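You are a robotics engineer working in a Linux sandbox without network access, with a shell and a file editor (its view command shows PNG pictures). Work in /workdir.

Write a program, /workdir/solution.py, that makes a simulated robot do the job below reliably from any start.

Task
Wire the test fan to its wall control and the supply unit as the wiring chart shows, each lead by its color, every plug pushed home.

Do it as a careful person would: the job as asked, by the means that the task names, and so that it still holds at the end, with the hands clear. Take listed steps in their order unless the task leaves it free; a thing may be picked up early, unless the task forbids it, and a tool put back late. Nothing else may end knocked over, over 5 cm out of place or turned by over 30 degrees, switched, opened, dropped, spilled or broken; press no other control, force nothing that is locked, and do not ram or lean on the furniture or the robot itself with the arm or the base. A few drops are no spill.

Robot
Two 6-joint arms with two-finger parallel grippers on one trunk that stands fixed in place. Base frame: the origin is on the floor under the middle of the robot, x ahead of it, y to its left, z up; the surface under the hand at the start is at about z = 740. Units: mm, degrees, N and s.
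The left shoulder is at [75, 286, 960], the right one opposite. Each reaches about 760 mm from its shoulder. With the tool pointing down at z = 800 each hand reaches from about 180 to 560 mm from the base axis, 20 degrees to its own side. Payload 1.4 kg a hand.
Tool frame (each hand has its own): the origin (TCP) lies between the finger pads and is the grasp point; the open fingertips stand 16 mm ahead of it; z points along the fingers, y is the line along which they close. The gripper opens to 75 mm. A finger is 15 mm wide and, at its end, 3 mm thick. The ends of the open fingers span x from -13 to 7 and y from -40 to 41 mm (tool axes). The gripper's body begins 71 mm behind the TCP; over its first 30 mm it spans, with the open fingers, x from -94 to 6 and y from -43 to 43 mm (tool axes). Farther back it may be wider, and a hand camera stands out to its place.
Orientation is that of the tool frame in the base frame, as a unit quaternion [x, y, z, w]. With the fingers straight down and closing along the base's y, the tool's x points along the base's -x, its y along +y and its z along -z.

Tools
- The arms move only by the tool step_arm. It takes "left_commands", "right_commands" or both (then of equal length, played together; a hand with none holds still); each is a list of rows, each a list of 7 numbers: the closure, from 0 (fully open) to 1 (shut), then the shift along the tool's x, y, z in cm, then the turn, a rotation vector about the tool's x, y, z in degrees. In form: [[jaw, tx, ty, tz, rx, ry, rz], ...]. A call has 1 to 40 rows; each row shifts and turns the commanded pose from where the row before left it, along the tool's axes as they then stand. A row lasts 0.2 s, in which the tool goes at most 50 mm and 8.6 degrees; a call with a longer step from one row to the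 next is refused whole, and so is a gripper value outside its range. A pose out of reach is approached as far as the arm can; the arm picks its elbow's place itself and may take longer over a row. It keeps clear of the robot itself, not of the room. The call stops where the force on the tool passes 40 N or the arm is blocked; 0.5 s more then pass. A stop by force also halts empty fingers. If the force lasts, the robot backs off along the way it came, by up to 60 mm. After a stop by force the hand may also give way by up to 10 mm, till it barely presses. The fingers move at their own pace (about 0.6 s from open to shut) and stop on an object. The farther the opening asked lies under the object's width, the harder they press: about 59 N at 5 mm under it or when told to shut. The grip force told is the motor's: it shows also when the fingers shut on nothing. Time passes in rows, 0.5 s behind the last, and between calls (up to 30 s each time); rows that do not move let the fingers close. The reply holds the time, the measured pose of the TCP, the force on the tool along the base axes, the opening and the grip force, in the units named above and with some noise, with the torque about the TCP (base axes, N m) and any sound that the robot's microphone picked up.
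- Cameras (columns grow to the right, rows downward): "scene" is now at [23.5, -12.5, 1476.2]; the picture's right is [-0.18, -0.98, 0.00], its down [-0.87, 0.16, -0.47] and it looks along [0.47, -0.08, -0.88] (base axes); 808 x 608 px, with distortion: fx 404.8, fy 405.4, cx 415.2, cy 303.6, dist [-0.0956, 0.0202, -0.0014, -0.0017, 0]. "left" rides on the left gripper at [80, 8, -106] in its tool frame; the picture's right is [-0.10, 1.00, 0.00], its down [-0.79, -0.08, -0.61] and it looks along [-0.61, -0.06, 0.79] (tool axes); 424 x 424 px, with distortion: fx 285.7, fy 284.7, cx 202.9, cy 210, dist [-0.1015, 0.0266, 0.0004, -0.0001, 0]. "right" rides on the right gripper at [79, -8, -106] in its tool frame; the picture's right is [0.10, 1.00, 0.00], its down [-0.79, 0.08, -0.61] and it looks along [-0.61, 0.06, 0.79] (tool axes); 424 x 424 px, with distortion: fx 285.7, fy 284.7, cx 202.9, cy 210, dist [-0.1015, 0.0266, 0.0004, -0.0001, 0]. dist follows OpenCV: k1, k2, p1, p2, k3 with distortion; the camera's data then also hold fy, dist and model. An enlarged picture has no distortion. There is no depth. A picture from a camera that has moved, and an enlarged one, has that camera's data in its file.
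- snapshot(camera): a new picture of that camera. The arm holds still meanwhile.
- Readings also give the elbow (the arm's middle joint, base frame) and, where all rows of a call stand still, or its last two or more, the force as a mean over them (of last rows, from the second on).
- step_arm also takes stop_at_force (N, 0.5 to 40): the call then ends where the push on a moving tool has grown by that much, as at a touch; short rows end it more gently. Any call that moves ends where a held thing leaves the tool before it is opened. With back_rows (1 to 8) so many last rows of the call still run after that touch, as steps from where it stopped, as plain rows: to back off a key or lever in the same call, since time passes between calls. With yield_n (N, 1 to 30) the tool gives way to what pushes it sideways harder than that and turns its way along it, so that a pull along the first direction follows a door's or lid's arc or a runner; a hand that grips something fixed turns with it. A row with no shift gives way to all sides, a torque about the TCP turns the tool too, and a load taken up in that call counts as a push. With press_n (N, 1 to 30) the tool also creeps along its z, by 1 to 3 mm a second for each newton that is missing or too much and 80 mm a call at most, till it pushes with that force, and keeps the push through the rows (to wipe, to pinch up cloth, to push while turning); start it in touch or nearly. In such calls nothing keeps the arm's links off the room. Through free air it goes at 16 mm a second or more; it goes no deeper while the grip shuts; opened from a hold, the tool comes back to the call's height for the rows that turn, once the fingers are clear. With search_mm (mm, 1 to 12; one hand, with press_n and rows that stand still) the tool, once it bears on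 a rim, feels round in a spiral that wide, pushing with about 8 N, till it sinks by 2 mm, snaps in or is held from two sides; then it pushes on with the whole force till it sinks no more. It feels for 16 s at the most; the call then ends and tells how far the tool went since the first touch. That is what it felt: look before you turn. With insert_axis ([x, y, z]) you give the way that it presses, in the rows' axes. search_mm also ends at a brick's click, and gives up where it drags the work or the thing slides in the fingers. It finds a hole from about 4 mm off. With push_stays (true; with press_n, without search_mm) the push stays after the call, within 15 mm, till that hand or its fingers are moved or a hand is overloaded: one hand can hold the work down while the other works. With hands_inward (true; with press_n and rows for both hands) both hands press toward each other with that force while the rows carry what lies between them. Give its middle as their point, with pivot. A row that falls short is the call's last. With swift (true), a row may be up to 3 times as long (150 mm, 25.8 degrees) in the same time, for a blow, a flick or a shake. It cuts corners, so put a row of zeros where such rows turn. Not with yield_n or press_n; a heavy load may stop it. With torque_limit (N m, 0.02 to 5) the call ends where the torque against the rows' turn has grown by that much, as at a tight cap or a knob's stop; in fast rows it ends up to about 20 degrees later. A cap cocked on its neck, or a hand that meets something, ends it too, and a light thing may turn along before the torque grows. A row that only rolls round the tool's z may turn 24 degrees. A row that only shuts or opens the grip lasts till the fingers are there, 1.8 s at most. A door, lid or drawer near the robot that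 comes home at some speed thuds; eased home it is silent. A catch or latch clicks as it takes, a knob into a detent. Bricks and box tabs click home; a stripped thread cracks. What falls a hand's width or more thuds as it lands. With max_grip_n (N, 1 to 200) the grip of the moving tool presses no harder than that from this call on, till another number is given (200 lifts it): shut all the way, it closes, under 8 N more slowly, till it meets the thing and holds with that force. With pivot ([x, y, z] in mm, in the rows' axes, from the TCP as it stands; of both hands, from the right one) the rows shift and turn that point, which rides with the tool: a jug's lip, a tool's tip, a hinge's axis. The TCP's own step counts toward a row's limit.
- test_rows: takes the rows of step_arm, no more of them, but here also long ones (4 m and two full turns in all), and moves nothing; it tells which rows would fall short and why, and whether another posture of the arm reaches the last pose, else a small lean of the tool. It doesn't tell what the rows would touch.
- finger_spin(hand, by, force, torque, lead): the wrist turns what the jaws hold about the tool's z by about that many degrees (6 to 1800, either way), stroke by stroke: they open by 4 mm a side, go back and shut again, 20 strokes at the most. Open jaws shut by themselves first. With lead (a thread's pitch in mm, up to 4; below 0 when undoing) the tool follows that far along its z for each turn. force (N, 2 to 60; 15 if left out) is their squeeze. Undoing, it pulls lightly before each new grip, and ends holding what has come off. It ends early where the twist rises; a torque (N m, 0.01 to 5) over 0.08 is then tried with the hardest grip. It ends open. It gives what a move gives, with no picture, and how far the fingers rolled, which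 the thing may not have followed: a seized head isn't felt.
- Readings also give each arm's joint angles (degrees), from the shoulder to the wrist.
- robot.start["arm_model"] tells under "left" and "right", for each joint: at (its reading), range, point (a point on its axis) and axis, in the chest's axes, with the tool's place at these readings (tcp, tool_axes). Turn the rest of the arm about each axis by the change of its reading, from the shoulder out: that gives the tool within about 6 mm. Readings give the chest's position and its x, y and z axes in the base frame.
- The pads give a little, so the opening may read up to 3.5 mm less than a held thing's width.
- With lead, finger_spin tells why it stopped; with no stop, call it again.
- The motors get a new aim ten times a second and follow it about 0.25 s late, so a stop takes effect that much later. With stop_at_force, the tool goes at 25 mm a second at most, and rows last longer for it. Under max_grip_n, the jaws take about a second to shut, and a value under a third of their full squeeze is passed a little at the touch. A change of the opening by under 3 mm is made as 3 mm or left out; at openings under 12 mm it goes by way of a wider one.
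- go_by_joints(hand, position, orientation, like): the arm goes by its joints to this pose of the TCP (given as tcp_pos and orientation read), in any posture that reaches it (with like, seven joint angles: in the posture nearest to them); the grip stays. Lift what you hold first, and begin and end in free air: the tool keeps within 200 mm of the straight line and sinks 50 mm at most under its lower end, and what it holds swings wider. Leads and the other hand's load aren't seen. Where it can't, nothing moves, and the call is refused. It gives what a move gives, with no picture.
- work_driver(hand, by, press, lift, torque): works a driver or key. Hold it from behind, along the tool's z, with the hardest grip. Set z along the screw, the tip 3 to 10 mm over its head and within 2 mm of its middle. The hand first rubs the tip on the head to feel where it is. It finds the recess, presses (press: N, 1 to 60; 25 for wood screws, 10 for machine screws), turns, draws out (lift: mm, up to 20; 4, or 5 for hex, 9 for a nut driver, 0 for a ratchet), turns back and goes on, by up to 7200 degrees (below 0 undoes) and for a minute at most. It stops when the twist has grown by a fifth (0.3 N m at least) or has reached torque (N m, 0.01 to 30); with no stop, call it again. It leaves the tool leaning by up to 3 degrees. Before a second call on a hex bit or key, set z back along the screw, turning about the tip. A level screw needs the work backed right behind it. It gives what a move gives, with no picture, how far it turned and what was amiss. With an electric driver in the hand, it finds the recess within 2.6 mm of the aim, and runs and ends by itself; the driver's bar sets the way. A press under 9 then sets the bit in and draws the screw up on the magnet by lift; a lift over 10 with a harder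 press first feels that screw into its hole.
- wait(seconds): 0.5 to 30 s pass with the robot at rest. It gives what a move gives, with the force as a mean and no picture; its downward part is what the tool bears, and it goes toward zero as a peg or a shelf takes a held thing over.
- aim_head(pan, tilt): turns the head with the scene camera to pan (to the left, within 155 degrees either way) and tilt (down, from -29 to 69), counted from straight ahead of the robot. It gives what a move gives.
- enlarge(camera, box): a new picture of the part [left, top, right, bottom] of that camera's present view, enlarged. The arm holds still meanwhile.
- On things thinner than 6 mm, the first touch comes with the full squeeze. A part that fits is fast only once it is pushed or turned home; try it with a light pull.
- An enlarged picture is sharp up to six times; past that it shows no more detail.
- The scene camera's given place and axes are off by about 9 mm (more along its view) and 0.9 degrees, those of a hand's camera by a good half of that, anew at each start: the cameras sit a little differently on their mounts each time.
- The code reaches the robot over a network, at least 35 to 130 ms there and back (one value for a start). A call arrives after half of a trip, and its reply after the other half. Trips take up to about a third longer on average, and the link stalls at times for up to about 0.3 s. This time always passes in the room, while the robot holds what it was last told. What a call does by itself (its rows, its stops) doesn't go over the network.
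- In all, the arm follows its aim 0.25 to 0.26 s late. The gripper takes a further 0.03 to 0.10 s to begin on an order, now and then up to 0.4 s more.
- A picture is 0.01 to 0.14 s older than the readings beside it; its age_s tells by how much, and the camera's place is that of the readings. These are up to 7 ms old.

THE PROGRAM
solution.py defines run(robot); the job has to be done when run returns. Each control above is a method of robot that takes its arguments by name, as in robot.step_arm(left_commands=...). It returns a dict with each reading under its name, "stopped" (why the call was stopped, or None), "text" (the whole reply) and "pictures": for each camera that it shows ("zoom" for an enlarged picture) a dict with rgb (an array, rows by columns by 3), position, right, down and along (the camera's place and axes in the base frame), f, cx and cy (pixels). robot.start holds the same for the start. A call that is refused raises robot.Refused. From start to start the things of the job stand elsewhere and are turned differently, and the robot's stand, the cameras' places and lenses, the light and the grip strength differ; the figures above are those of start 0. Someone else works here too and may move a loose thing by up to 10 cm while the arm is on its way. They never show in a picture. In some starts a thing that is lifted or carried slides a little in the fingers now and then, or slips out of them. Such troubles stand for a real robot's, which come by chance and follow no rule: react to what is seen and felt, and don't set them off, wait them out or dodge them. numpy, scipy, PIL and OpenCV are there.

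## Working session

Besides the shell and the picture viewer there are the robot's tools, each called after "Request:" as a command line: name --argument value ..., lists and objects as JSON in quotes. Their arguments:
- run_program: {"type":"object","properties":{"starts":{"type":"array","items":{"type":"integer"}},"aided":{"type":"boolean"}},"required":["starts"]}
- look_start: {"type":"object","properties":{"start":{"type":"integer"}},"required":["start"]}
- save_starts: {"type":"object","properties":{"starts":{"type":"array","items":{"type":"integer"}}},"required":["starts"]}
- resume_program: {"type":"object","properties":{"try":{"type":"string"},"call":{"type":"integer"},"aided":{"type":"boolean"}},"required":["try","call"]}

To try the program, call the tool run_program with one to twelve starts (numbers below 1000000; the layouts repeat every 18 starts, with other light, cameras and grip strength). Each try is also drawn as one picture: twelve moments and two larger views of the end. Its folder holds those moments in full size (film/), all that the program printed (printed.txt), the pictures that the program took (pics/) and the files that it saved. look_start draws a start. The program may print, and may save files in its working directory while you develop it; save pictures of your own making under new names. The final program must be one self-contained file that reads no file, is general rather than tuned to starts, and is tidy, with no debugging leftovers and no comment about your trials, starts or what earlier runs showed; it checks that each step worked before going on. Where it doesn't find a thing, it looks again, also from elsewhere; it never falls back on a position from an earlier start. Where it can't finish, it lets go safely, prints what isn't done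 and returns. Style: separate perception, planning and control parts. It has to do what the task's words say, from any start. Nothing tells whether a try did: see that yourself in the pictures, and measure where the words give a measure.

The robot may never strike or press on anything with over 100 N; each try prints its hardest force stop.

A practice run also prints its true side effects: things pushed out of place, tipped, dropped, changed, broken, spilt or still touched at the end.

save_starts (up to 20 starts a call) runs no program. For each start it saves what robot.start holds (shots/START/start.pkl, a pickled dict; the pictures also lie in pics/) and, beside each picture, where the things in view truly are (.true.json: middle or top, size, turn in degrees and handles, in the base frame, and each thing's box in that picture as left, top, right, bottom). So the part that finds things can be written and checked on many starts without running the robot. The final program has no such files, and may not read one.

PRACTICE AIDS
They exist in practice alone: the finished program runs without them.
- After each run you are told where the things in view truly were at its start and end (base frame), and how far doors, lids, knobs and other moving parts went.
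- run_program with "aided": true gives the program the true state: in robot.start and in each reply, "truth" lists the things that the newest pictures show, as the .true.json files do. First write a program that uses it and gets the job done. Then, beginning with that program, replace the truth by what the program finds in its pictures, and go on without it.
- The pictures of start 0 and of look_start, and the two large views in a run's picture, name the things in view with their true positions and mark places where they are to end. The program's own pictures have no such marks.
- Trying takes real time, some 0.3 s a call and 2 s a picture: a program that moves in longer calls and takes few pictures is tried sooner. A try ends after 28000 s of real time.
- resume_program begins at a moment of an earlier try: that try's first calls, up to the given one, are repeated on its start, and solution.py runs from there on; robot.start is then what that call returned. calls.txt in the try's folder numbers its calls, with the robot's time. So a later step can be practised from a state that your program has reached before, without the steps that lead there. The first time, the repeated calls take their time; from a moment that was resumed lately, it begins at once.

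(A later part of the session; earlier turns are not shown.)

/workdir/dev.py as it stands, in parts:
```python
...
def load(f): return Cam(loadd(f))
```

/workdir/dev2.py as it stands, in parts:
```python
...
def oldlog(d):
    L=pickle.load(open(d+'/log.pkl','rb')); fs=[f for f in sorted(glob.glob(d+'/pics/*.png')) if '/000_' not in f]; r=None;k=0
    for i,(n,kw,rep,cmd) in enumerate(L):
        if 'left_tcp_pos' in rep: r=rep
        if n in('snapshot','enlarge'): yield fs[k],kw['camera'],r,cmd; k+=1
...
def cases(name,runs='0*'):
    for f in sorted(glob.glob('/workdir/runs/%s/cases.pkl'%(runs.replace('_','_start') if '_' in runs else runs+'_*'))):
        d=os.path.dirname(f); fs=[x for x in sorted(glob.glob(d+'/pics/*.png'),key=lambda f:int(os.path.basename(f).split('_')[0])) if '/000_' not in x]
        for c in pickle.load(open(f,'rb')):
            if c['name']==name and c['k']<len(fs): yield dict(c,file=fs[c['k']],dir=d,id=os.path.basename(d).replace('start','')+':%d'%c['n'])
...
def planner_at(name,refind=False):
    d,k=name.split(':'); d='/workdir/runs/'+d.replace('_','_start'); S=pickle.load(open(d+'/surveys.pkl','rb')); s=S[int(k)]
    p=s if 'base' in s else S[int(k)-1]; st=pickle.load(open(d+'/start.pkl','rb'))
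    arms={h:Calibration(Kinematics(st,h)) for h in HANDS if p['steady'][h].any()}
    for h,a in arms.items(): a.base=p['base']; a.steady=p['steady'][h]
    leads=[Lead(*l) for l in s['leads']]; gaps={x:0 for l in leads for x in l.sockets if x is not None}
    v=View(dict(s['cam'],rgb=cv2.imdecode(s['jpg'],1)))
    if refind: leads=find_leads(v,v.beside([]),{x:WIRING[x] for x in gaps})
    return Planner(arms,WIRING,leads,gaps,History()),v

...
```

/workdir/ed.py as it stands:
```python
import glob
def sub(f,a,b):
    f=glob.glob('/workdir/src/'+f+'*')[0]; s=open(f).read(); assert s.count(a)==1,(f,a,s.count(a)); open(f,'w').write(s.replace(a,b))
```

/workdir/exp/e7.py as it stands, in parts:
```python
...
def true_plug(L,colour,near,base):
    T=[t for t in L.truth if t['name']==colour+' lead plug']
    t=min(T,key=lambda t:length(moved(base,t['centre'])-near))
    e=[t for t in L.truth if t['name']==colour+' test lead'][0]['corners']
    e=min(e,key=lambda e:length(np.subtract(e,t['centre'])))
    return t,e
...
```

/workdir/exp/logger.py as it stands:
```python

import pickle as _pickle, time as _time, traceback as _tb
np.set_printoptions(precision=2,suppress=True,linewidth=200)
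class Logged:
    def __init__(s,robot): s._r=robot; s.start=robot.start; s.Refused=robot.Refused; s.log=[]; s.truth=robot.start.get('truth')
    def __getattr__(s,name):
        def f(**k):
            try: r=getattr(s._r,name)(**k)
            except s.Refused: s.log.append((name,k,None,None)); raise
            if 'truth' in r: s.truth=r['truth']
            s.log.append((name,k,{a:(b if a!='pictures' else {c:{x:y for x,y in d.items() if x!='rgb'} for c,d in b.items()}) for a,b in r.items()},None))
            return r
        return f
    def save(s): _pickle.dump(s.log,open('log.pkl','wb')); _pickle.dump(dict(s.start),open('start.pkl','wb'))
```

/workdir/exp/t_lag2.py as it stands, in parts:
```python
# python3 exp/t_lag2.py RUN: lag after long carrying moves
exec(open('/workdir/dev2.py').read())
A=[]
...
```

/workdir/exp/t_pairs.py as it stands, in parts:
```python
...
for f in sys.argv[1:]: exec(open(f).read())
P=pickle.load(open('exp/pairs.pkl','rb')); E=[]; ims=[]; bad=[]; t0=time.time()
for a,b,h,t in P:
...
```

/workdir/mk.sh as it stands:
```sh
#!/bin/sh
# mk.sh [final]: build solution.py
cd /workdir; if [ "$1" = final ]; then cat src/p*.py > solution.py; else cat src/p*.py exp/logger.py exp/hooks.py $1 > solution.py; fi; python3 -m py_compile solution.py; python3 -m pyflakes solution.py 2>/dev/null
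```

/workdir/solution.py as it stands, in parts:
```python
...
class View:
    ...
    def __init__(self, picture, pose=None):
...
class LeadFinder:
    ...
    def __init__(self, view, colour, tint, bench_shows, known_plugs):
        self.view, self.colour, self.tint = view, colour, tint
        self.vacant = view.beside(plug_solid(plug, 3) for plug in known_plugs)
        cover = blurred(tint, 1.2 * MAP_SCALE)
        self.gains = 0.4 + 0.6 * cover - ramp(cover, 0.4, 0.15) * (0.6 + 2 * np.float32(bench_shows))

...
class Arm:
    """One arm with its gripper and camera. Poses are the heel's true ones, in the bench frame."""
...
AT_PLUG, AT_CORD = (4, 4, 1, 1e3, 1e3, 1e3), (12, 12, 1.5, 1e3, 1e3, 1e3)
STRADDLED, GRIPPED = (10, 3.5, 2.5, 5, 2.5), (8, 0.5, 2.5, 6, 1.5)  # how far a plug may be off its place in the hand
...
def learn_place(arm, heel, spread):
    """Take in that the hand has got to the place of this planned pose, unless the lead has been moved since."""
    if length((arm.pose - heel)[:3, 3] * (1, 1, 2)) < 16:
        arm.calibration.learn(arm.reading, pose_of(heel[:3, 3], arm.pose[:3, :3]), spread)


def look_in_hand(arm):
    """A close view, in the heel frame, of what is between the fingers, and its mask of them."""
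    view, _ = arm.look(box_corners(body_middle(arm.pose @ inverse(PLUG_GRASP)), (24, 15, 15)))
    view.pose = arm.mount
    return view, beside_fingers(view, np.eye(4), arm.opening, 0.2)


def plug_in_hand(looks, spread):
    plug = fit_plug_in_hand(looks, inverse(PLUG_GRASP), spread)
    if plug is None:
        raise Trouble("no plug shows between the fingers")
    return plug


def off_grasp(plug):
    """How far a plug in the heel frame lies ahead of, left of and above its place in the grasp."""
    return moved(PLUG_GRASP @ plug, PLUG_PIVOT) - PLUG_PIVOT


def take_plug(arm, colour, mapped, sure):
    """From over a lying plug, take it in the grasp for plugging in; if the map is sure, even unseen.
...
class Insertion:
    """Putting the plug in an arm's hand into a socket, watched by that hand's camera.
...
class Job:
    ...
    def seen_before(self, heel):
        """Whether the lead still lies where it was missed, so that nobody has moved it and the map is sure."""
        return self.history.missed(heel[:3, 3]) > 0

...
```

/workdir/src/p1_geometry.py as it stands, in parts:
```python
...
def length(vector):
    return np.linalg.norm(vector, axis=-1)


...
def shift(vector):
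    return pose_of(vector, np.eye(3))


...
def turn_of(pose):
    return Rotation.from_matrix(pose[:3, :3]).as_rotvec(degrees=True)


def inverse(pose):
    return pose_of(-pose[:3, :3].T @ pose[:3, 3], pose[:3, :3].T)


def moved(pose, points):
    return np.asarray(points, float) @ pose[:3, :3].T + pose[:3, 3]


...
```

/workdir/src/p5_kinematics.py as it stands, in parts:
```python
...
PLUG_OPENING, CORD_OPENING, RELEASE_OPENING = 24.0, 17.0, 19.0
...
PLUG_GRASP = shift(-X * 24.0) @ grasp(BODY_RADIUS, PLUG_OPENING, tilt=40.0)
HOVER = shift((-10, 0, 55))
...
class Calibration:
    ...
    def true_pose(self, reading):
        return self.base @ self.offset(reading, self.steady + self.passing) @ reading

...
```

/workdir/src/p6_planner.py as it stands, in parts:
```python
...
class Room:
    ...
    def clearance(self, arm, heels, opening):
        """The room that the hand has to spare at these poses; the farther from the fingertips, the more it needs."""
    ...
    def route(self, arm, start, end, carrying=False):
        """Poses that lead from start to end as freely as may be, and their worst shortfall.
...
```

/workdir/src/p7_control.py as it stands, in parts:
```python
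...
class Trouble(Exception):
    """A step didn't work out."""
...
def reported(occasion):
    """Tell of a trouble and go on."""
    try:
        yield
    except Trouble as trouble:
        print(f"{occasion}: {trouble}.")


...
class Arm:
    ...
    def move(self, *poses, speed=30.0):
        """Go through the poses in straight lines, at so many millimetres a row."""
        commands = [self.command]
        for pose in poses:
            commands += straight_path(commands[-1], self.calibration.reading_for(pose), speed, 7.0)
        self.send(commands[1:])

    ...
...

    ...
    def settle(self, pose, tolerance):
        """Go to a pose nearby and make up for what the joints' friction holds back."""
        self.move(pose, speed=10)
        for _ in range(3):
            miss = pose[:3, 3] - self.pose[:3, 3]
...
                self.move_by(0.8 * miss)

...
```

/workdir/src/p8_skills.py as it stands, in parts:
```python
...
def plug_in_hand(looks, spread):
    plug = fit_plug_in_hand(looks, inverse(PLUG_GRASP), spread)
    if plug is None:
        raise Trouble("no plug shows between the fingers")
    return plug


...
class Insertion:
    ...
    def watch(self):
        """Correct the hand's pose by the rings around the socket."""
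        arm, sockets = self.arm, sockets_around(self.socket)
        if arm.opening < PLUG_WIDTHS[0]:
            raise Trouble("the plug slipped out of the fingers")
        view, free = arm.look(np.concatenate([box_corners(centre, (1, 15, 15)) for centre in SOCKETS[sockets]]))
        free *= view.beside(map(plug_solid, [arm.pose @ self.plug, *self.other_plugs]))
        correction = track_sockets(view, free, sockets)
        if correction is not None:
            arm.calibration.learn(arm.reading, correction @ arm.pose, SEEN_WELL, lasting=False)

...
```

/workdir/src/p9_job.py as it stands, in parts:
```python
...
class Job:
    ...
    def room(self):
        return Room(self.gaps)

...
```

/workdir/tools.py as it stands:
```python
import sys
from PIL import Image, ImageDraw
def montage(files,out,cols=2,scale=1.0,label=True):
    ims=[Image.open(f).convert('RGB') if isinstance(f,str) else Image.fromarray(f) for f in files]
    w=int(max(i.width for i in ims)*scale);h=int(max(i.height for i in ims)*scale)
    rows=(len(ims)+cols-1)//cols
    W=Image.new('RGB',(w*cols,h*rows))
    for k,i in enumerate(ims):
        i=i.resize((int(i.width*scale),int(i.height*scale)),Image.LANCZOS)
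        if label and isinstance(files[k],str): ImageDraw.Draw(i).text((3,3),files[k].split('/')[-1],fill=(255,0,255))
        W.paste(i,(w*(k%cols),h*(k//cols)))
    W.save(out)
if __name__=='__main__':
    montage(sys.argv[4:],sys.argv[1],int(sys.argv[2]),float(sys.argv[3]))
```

View /workdir/pics/m.png

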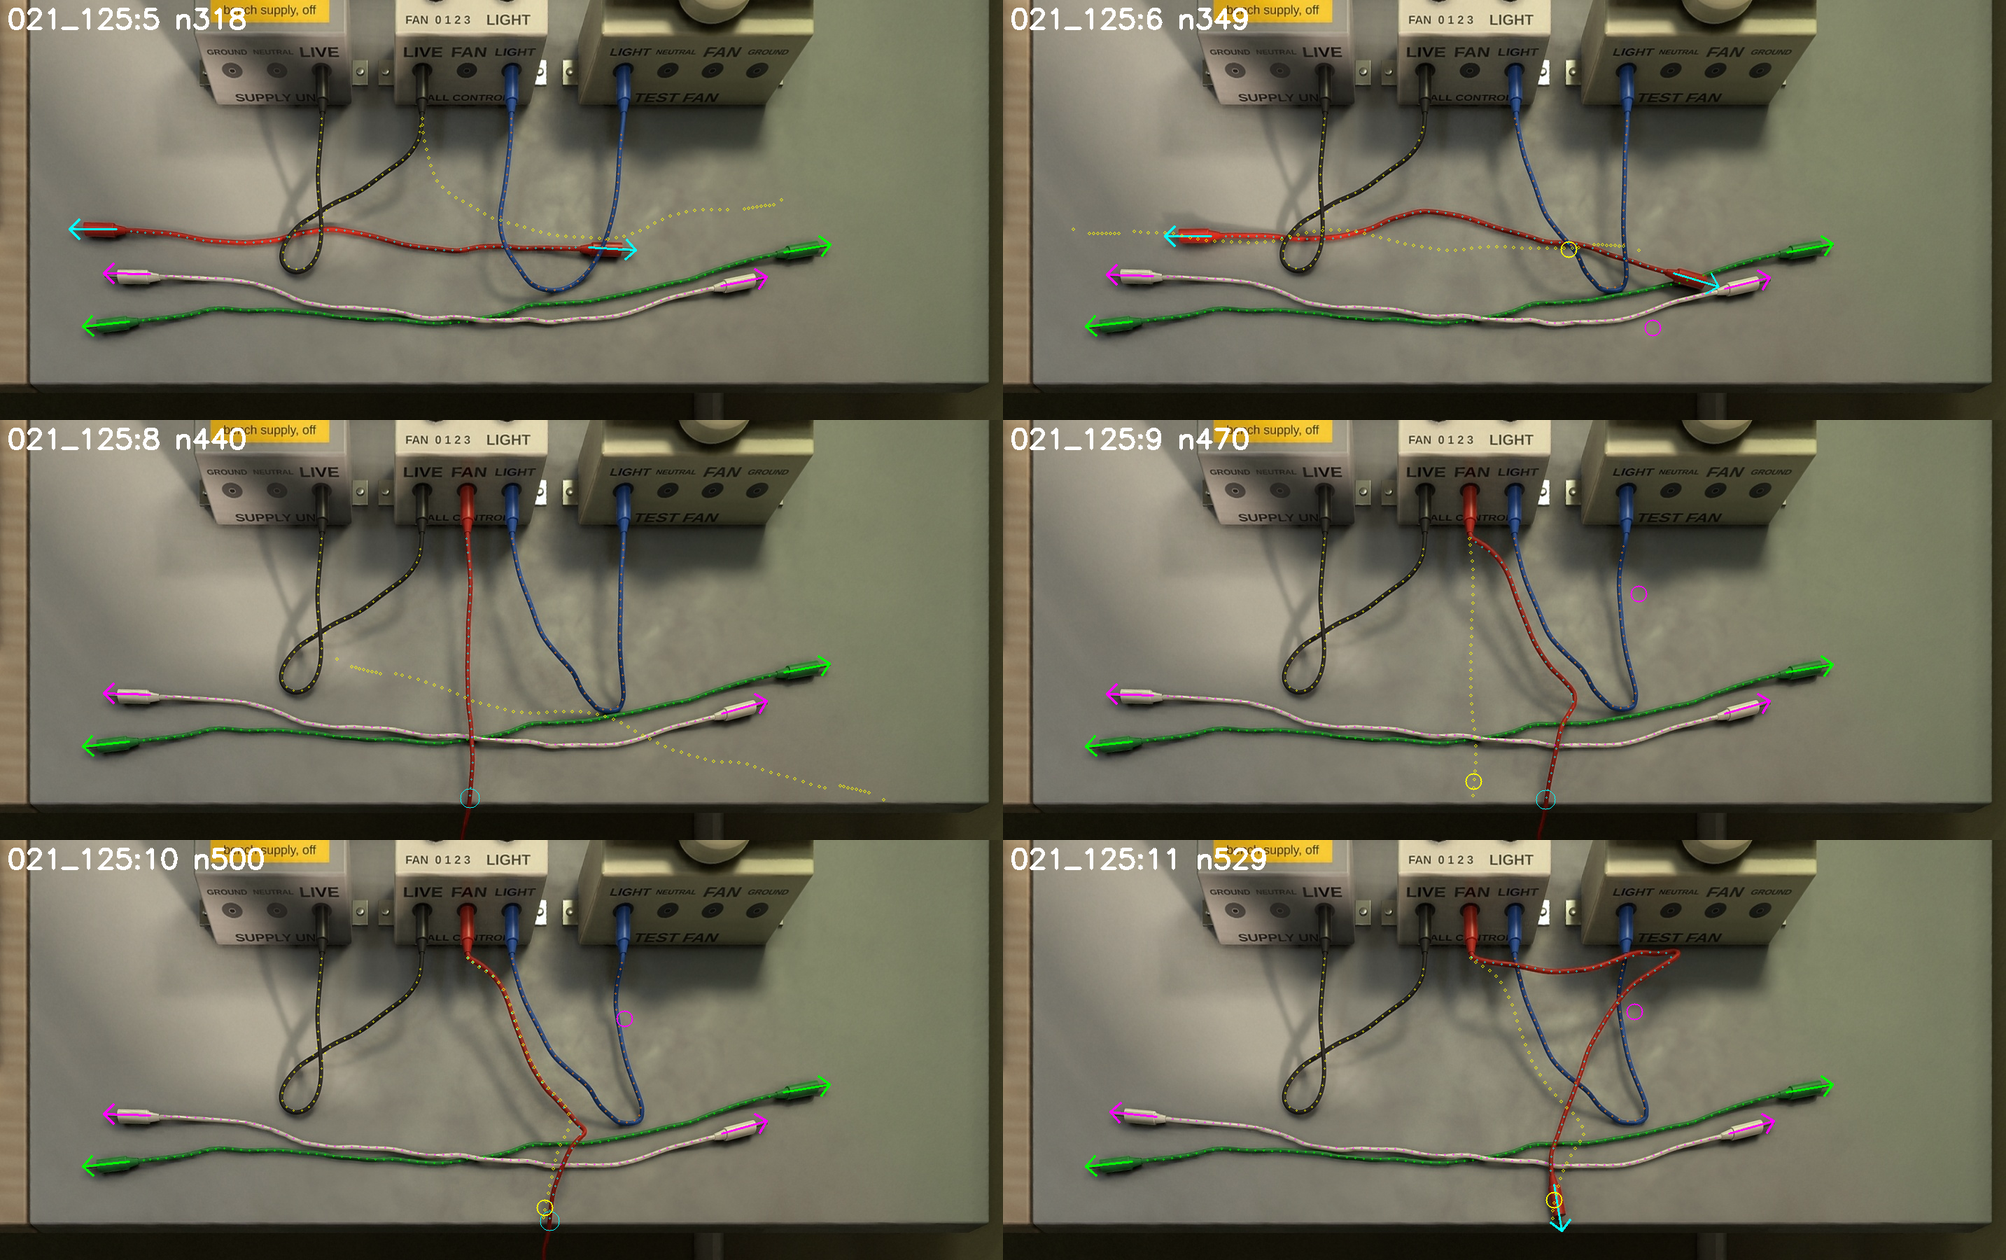

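```bash
cd /workdir && python3 - <<'E'
import sys; sys.path.insert(0,'/workdir')
from ed import sub
sub('p7','''    MOST_ROWS = 40

''','''    MOST_ROWS = 40
    HELD_BACK = 25.0  # a lag that friction alone doesn't cause

''')
sub('p7','''    @property
    def lag(self):''','''    @property
    def aim(self):
        return self.calibration.true_pose(self.command)

    @property
    def lag(self):''')
sub('p7','''    def travel(self, room, goal, carrying=False):
        poses, _ = room.route(self.calibration, self.calibration.true_pose(self.command), goal, carrying)
        self.move(*poses, speed=22 if carrying else 40)
''','''    def travel(self, room, goal):
        poses, _ = room.route(self.calibration, self.aim, goal)
        self.move(*poses, speed=40)

    def carry(self, room, goal):
        """Take a lead to a pose in short stages; where it comes taut, go one stage back."""
        poses, _ = room.route(self.calibration, self.aim, goal, carrying=True)
        for first in range(0, len(poses), 3):
            slack = self.aim
            self.move(*poses[first:first + 3], speed=22)
            if length(self.lag) > self.HELD_BACK:
                self.move(slack, speed=22)
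                raise Trouble("the cord has come taut")
''')
sub('p7','''            if length(miss) > tolerance:
''','''            if length(miss) > tolerance and length(self.lag + miss) < self.HELD_BACK:
''')
sub('p8','''    """Carry what the hand holds to this pose on the bench, but don't press on cords that may lie there."""
    arm.travel(room, HOVER @ heel, carrying=True)
    arm.move(shift(Z * 14) @ heel, speed=14)
    arm.settle(shift(Z * 5) @ heel, 2.0)
''','''    """Carry what the hand holds to this pose on the bench, or as far as it goes; don't press on cords that lie there."""
    with reported("While carrying a lead"):
        arm.carry(room, HOVER @ heel)
    low = shift(Z * (heel[2, 3] + 5 - arm.aim[2, 3])) @ arm.aim
    if room.clearance(arm.calibration, low, CORD_OPENING) > -2:
        arm.move(shift(Z * 9) @ low, speed=14)
        arm.settle(low, 2.0)
''')
sub('p9','arm.travel(self.room, before, carrying=True)','arm.carry(self.room, before)')
E
grep -n "carrying\|true_pose(self.command\|true_pose(arm.command" src/p*.py exp/*.py | head -20; cat src/p5_kinematics.py
```

```text
src/p6_planner.py:39:    def route(self, arm, start, end, carrying=False):
src/p6_planner.py:47:            for straight in (carrying, not carrying):
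src/p6_planner.py:53:                worst = self.shortfall(arm, poses, PLUG_OPENING).max() + over(jumps, 25) + carrying * over(detour, 60 + lift)
src/p6_planner.py:405:            way, worst = self.room.route(arm, poses[-1], above, carrying=number > 0)
src/p7_control.py:65:        return self.calibration.true_pose(self.command)
src/p7_control.py:130:        poses, _ = room.route(self.calibration, self.aim, goal, carrying=True)
src/p8_skills.py:108:    with reported("While carrying a lead"):
exp/t_lag2.py:1:# python3 exp/t_lag2.py RUN: lag after long carrying moves
# ======================================================================================
# Planning
# ======================================================================================

FINGERS_DOWN = pose_of(0, np.diag([-1.0, 1.0, -1.0]))


def grasp(radius, opening, tilt=0.0, roll=0.0):
    """The heel's pose in the frame of a lying plug or cord, with the lower fingertip on the bench."""
    depth = (radius - (opening / 2 + FINGER_SECTIONS[0, 2]) * abs(np.sin(np.radians(roll)))) / np.cos(np.radians(roll))
    return turn(X * roll) @ shift(-Z * depth) @ turn(-Y * tilt) @ FINGERS_DOWN


PLUG_OPENING, CORD_OPENING, RELEASE_OPENING = 24.0, 17.0, 19.0
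# To plug in, the hand leans back from the pin far enough to keep its fingers and body off the units.
PLUG_GRASP = shift(-X * 24.0) @ grasp(BODY_RADIUS, PLUG_OPENING, tilt=40.0)
HOVER = shift((-10, 0, 55))
STAND_OFF = shift((-40, 0, 45))
OFF_PLUG = inverse(PLUG_GRASP) @ shift((-12, 0, 18)) @ PLUG_GRASP  # in the heel frame
PARKED = np.array([0.0, -32, 105, 32, 90, 0])


def seat(socket, roll):
    """The pose of a plug that is home in this socket, rolled about its pin."""
    return shift(SOCKETS[socket]) @ turn(X * roll)


class Kinematics:
    """One arm's joints for poses of its heel in the base frame, from the robot's own model."""
    STIFFNESS = np.radians([80e3, 80e3, 80e3, 10e3, 10e3, 10e3])  # N mm a degree
    GREATEST_LEAD = 26.5  # a joint much farther behind its command counts as blocked
    STRAIGHTEST_ELBOW = 28.0

    def __init__(self, start, hand):
        model, used = start["arm_model"][hand], [0, 1, 3, 4, 5, 6]
        chest = Z * start["chest position"][2]
        self.limits, self.home = np.array(model["range"])[used], np.array(model["at"])[used]
        self.limits[2, 0] = self.STRAIGHTEST_ELBOW
        self.points, self.axes = np.array(model["point"])[used] + chest, unit(model["axis"])[used]
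        axes = Rotation.from_matrix(np.transpose(model["tool_axes"])).as_matrix()
        self.heel = pose_of(model["tcp"] + chest, axes) @ shift(HEEL)
        square = np.array([0.0, 0, 90, 90, 90, 0])
        (self.heel, self.points, self.axes), self.home = self.chain(square), square
        wrist = np.r_[self.points[5, :2], self.points[4, 2]]
        self.wrist, self.drop = moved(inverse(self.heel), wrist), self.points[3, 2] - wrist[2]
        self.upper_arm, self.forearm = np.diff(self.points[1:4, ::2], axis=0)

    def chain(self, joints):
        """The heel's pose, and a point and the axis of each joint, at these joint angles."""
        pose, points, axes = np.eye(4), [], []
        for point, axis, angle in zip(self.points, self.axes, joints - self.home):
            points.append(moved(pose, point))
            axes.append(pose[:3, :3] @ axis)
            pose = pose @ nudge(np.r_[0, 0, 0, axis * angle], point)
        return pose @ self.heel, np.array(points), np.array(axes)

    def slopes(self, joints):
        """The heel's shift and turn (rows) for a degree of each joint (columns)."""
        heel, points, axes = self.chain(joints)
        return np.hstack([np.radians(np.cross(axes, heel[:3, 3] - points)), axes]).T

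    def joints(self, heels):
        """The joint angles for one pose or many; out of reach, the elbow is past its limit."""
        x, y, z = np.moveaxis(heels[..., :3, :3] @ self.wrist + heels[..., :3, 3], -1, 0)
        x, y = x - self.points[0, 0], y - self.points[0, 1]
        swing = np.arctan2(y, x)
        ahead, left, up = np.moveaxis(heels[..., :3, :3] @ FINGERS_DOWN[:3, :3], (-2, -1), (0, 1))
        ahead, left = np.cos(swing) * ahead + np.sin(swing) * left, np.cos(swing) * left - np.sin(swing) * ahead
        pitch, roll = np.arctan2(ahead[2], up[2]), np.arctan2(left[0], left[1])
        side = -np.arcsin(np.clip(left[2], -1, 1))
        out = np.hypot(x, y) - self.points[1, 0] + self.points[0, 0] + self.drop * np.sin(pitch)
        rise = z - self.points[1, 2] + self.drop * np.cos(pitch)
        upper, fore = length(self.upper_arm), length(self.forearm)
        bend = np.arccos(np.clip((out ** 2 + rise ** 2 - upper ** 2 - fore ** 2) / (2 * upper * fore), -1, 1))
        shoulder = np.arctan2(out, rise) - np.arctan2(fore * np.sin(bend), upper + fore * np.cos(bend))
        elbow = bend - np.arctan2(*self.forearm) + np.pi / 2 - np.maximum(np.hypot(out, rise) - upper - fore, 0) / 100
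        return np.degrees(np.stack([swing * self.axes[0, 2], shoulder, elbow, np.pi + pitch - shoulder - elbow,
                                    np.pi / 2 + side * self.axes[4, 0], roll * self.axes[5, 2]], -1))

    def lead(self, heel, force, point):
        """How far the soft joints' commands must lead for this point of the heel frame to push with the force."""
        slopes = self.slopes(self.joints(heel))
        return (np.degrees(force @ slopes[:3]) + np.cross(heel[:3, :3] @ point, force) @ slopes[3:]) / self.STIFFNESS

    def pushing(self, heel, force, point):
        """The command that holds this pose while its point pushes with the force, or as hard as the joints may."""
        lead = self.lead(heel, force, point)
        return self.chain(self.joints(heel) + lead / max(1, np.abs(lead).max() / self.GREATEST_LEAD))[0]

    def leeway(self, joints):
        """How many degrees the joints keep from the nearest of their limits."""
        return np.minimum(joints - self.limits[:, 0], self.limits[:, 1] - joints).min(-1)


class Calibration:
    """Where an arm's heel truly is in the bench frame: its reading, with learnt corrections.

    The corrections are an offset for each joint and a shift of the whole arm. A steady part is
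    kept from sighting to sighting; a passing part, from play and flex, is found anew each time.
    """
    STEADY = np.diag(np.r_[1.2, 1.2, 1.2, 2.5, 2.5, 2.5, 11, 13, 4] ** 2)
    PASSING = np.diag(np.r_[0.15, 0.2, 0.2, 0.4, 0.4, 0.4, 0.5, 0.5, 0.5] ** 2)

    def __init__(self, kinematics):
        self.kinematics, self.base = kinematics, np.eye(4)
        self.steady, self.passing, self.doubt = np.zeros(9), np.zeros(9), self.STEADY.copy()

    def offset(self, reading, corrections):
        joints = self.kinematics.joints(reading)
        chain = self.kinematics.chain
        return shift(corrections[6:]) @ chain(joints + corrections[:6])[0] @ inverse(chain(joints)[0])

    def true_pose(self, reading):
        return self.base @ self.offset(reading, self.steady + self.passing) @ reading

    def reading_for(self, pose):
        reading = wanted = inverse(self.base) @ pose
        for _ in range(3):
            reading = inverse(self.offset(reading, self.steady + self.passing)) @ wanted
        return reading

    @property
    def motors_frame(self):
        """The bench's pose in the base frame, as this arm's motors have it."""
        return shift(-self.steady[6:]) @ inverse(self.base)

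    def joints_for(self, poses):
        return self.kinematics.joints(self.motors_frame @ poses) - self.steady[:6]

    def pose_at(self, joints):
        return inverse(self.motors_frame) @ self.kinematics.chain(joints + self.steady[:6])[0]

    def joint_path(self, start, end):
        """Poses after start, up to end, along which every joint turns evenly."""
        first, last = self.joints_for(start), self.joints_for(end)
        count = int(max(np.abs(last - first).max() / 5, length(turn_of(inverse(start) @ end)) / 6)) + 2
        return [self.pose_at(joints) for joints in np.linspace(first, last, count)[1:-1]] + [end]

    def learn(self, reading, pose, spread, lasting=True):
        """Take in a sighting of the heel; spread is that of its shift and turn along the bench's axes."""
        expected = self.base @ self.offset(reading, self.steady) @ reading
        miss = np.r_[pose[:3, 3] - expected[:3, 3], turn_of(pose @ inverse(expected))]
        slopes = np.hstack([self.kinematics.slopes(self.kinematics.joints(reading) + self.steady[:6]), np.eye(6, 3)])
        slopes = np.kron(np.eye(2), self.base[:3, :3]) @ slopes
        doubt = self.doubt * lasting
        gain = slopes.T @ np.linalg.inv(slopes @ (doubt + self.PASSING) @ slopes.T + np.diag(np.square(spread)))
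        self.steady += doubt @ gain @ miss
        self.passing = self.PASSING @ gain @ miss
        self.doubt -= doubt @ gain @ slopes @ doubt
```

```bash
cd /workdir && cat > exp/t_pitch.py <<'E'
# builds exp/pairs.pkl: the joint in-hand looks with the hand's pose and the plug's true tilt
exec(open('/workdir/dev2.py').read())
out=[]
for d in sorted(glob.glob('runs/01[79]_*')+glob.glob('runs/02[01]_*')):
    run=d[5:].replace('start',''); C=list(cases('fit_plug_in_hand',run)); T={c['n']:c for c in cases('track_sockets',run)}; L=pickle.load(open(d+'/log.pkl','rb')); base=pickle.load(open(d+'/surveys.pkl','rb'))[0]['base']
    for s,a,b in zip(C,C[1:],C[2:]):
        t=T.get(b['n']+1)
        if s['args'][1][0]==10 and b['args'][1][0]==8 and a['args'][1][0]==8 and b['n']-a['n'] in (2,3) and b['result'] is not None and t and t['result'] is not None:
            heel=t['result']@t['pose']@inverse(b['pose']); p=heel@b['result']
            Q=[x for x in L[b['n']][2]['truth'] if x['name']==b['action'][1]['colour']+' lead plug']
            if not Q: continue
            q=min(Q,key=lambda x:length(moved(base,x['centre'])-p[:3,3])); a['s']=s
            out.append((a,b,heel,q['tilt']-90))
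pickle.dump(out,open('exp/pairs.pkl','wb')); print(len(out))
E
python3 exp/t_pitch.py; cat > exp/t_p2.py <<'E'
exec(open('/workdir/dev2.py').read())
P=pickle.load(open('exp/pairs.pkl','rb')); R=[]
for a,b,h,t in P:
    if b['id'][:3]<'020': continue
    e=[t-1.5-np.degrees(np.arcsin((h@c['result'])[2,0])) for c in (a['s'],a,b)]; e.append(t-1.5-np.degrees(np.arcsin((h@inverse(PLUG_GRASP))[2,0])))
    R.append(e)
    if max(abs(e[0]),abs(e[2]))>2.2: print(b['id'],b['action'][1]['colour'],b['action'][1]['socket'],b['action'][1]['roll'],'err',np.round(e,1),'pitch',np.round([turn_of(PLUG_GRASP@c['result'])[1] for c in (a['s'],a,b)],1))
R=np.array(R); print(len(R),np.median(R,0),np.median(abs(R-np.median(R,0)),0),(abs(R-np.median(R,0))>2.2).sum(0),(abs(R-np.median(R,0))>3.5).sum(0))
E
python3 exp/t_p2.py
```

```text
463
020_78:584 white 7 0 err [ 3.  -0.3 -0.3 -1.3] pitch [4.3 1.  1. ]
020_88:142 blue 6 -30 err [10.   0.2  0.5  9.5] pitch [  0.7 -10.3 -10.3]
020_88:327 black 2 30 err [-3.9 -0.  -0.1 -5.1] pitch [1.4 6.  5.9]
020_94:738 white 7 -40 err [-2.2 -1.5 -0.9 -1.8] pitch [1.2 1.3 1.5]
021_116:426 black 2 -50 err [-1.4 -1.2 -4.9 -6.1] pitch [6.7 7.6 1.4]
021_116:1048 black 2 10 err [-2.6 -1.3  1.5 -7.6] pitch [5.5 6.6 9.6]
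021_119:542 white 7 -40 err [-0.1 -0.1  3.1 -1.4] pitch [1.4 2.1 7.7]
021_121:610 white 7 40 err [-2.4 -0.2 -0.2 -1.4] pitch [1.1 1.6 1.3]
021_122:912 green 9 50 err [-4.4 -0.4  0.5 -8. ] pitch [ 5.4 12.3 12.2]
021_123:683 white 7 -30 err [ 0.7  3.7  3.5 -1.5] pitch [3.  6.  6.9]
021_145:550 black 2 0 err [-0.3 -0.9 -2.4 -4.4] pitch [4.1 3.6 2.1]
021_145:612 white 1 10 err [ 2.8 -0.4 -0.4 -1.2] pitch [4.3 1.1 1. ]
227 [-0.22 -0.27 -0.27 -1.15] [0.44 0.26 0.34 0.45] [ 6  3  3 16] [ 3  2  2 10]
```

```bash
cd /workdir && cat > exp/t_p2.py <<'E'
exec(open('/workdir/dev2.py').read())
P=pickle.load(open('exp/pairs.pkl','rb')); R=[]
for a,b,h,t in P:
    if a['s']['result'] is None: continue
    e=[t-1.5-np.degrees(np.arcsin((h@c['result'])[2,0])) for c in (a['s'],a,b)]; e.append(e[1] if abs(e[1]-e[0])+1<abs(e[2]-e[0]) else e[2])
    R.append(e)
    if b['id'][:3]<'020' and max(abs(e[1]),abs(e[2]))>2.2: print(b['id'],b['action'][1]['colour'],'err',np.round(e,1))
R=np.array(R); print(len(R),np.median(R,0),np.median(abs(R-np.median(R,0)),0),(abs(R-np.median(R,0))>2.).sum(0),(abs(R-np.median(R,0))>3.).sum(0))
E
python3 exp/t_p2.py
```

```text
017_36:171 blue err [27.8 23.5 24.1 24.1]
017_36:380 blue err [7.2 4.4 2.7 4.4]
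017_36:941 green err [0.7 3.9 0.8 0.8]
017_37:629 white err [-0.3  2.7 -0.6 -0.6]
017_37:685 white err [-1.1 -1.5  7.3 -1.5]
017_40:607 white err [ 0.2 -3.9 -3.9 -3.9]
017_43:48 black err [0.7 3.8 0.6 0.6]
017_43:695 white err [-0.4 -1.2  6.9 -1.2]
017_46:710 white err [16.8 16.3 15.5 15.5]
017_50:283 blue err [-1.9  2.3  0.3  0.3]
017_51:54 black err [ 0.1  3.6 -0.2 -0.2]
017_51:604 white err [-0.7  2.7  1.8  1.8]
017_52:562 white err [-0.4  0.5  4.3  0.5]
017_55:223 black err [-0.5  3.8 -0.3 -0.3]
017_55:421 blue err [ 1.7  0.6 -3.9  0.6]
017_55:775 white err [0.5 3.7 0.4 0.4]
017_55:835 white err [-0.8  3.6  3.6  3.6]
017_58:71 black err [-0.4  3.6  0.4  0.4]
017_58:168 black err [0.6 2.5 0.  0. ]
017_58:360 blue err [0.4 3.5 0.6 0.6]
017_58:1083 white err [0.5 2.5 2.4 2.4]
019_62:84 blue err [-1.3 -0.7  2.6 -0.7]
019_62:149 blue err [-1.   3.3 -0.9 -0.9]
019_62:207 black err [-1.2  2.6 -1.1 -1.1]
019_62:747 green err [0.1 0.8 3.1 0.8]
019_63:749 white err [1.  3.6 1.3 1.3]
019_63:824 white err [-0.2  2.5  2.3  2.3]
019_66:666 white err [-0.2  0.6  3.9  0.6]
019_70:78 blue err [0.5 3.7 2.8 2.8]
019_70:150 blue err [-3.9 -4.3  2.9 -4.3]
019_70:816 white err [2.5 3.5 1.9 1.9]
019_73:547 white err [ 1.8 -1.3  3.8  3.8]
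019_74:563 white err [0.4 2.4 2.6 2.6]
019_76:303 black err [ 0.7 -0.2  3.2 -0.2]
019_76:860 white err [-10.8  -4.5  -2.4  -4.5]
019_76:1121 white err [0.2 5.9 4.3 4.3]
019_76:1320 red err [-2.8 -2.3 -1.  -2.3]
019_77:182 blue err [2.7 0.4 2.3 2.3]
019_77:801 green err [-0.2  4.1  0.4  0.4]
463 [-0.19 -0.23 -0.22 -0.24] [0.46 0.43 0.38 0.38] [30 36 28 18] [23 22 18 11]
```

```bash
cd /workdir && python3 - <<'E'
import sys; sys.path.insert(0,'/workdir')
from ed import sub
sub('p8','''    The hand's camera looks along the plug, so in that direction the map counts unless it is far off.
    """''','''    The hand's camera looks along the plug, so in that direction the map counts unless it is far off.
    Gives how the plug lay between the open fingers, in the heel frame.
    """''')
sub('p8','''        ahead, left, above = off_grasp(plug_in_hand([look_in_hand(arm)], STRADDLED))
''','''        straddled = plug_in_hand([look_in_hand(arm)], STRADDLED)
        ahead, left, above = off_grasp(straddled)
''')
sub('p8','''    learn_place(arm, mapped @ PLUG_GRASP, AT_PLUG)
''','''    learn_place(arm, mapped @ PLUG_GRASP, AT_PLUG)
    return straddled
''')
sub('p8','''    def __init__(self, arm, socket, roll, other_plugs):''','''    def __init__(self, arm, socket, roll, other_plugs, plug=inverse(PLUG_GRASP)):''')
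sub('p8','''self.plug, self.snaps = inverse(PLUG_GRASP), arm.link.snaps''','''self.plug, self.snaps = plug, arm.link.snaps''')
sub('p8','''        """Bring the plug before the socket. Two looks against different backgrounds tell how it sits in the hand."""
        looks = [look_in_hand(self.arm)]
''','''        """Bring the plug before the socket. Two looks against different backgrounds tell how it sits in the hand.

        A shadow's edge may pass for the plug's rim, so where they differ on its pitch, the earlier pitch decides.
        """
        looks, earlier = [look_in_hand(self.arm)], self.plug
''')
sub('p8','''        self.plug = plug_in_hand([*looks, look_in_hand(self.arm)], GRIPPED)
''','''        fits = self.plug, plug_in_hand([*looks, look_in_hand(self.arm)], GRIPPED)
        first, second = (abs(turn_of(inverse(earlier) @ fit)[1]) for fit in fits)
        self.plug = fits[0 if first + 1 < second else 1]
''')
sub('p9','''        take_plug(arm, action.colour, action.plug, self.seen_before(taken))
''','''        held = take_plug(arm, action.colour, action.plug, self.seen_before(taken))
''')
sub('p9','''Insertion(arm, action.socket, action.roll, others)''','''Insertion(arm, action.socket, action.roll, others, held)''')
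E
./mk.sh exp/short.py; tail -2 solution.py
```

```text
_wrap(Job,'check_sockets',after=lambda r,j:print('   gaps',' '.join('-' if g is None else '%.1f'%g for g in _G.values())))
Job.MOST_ACTIONS=34
```

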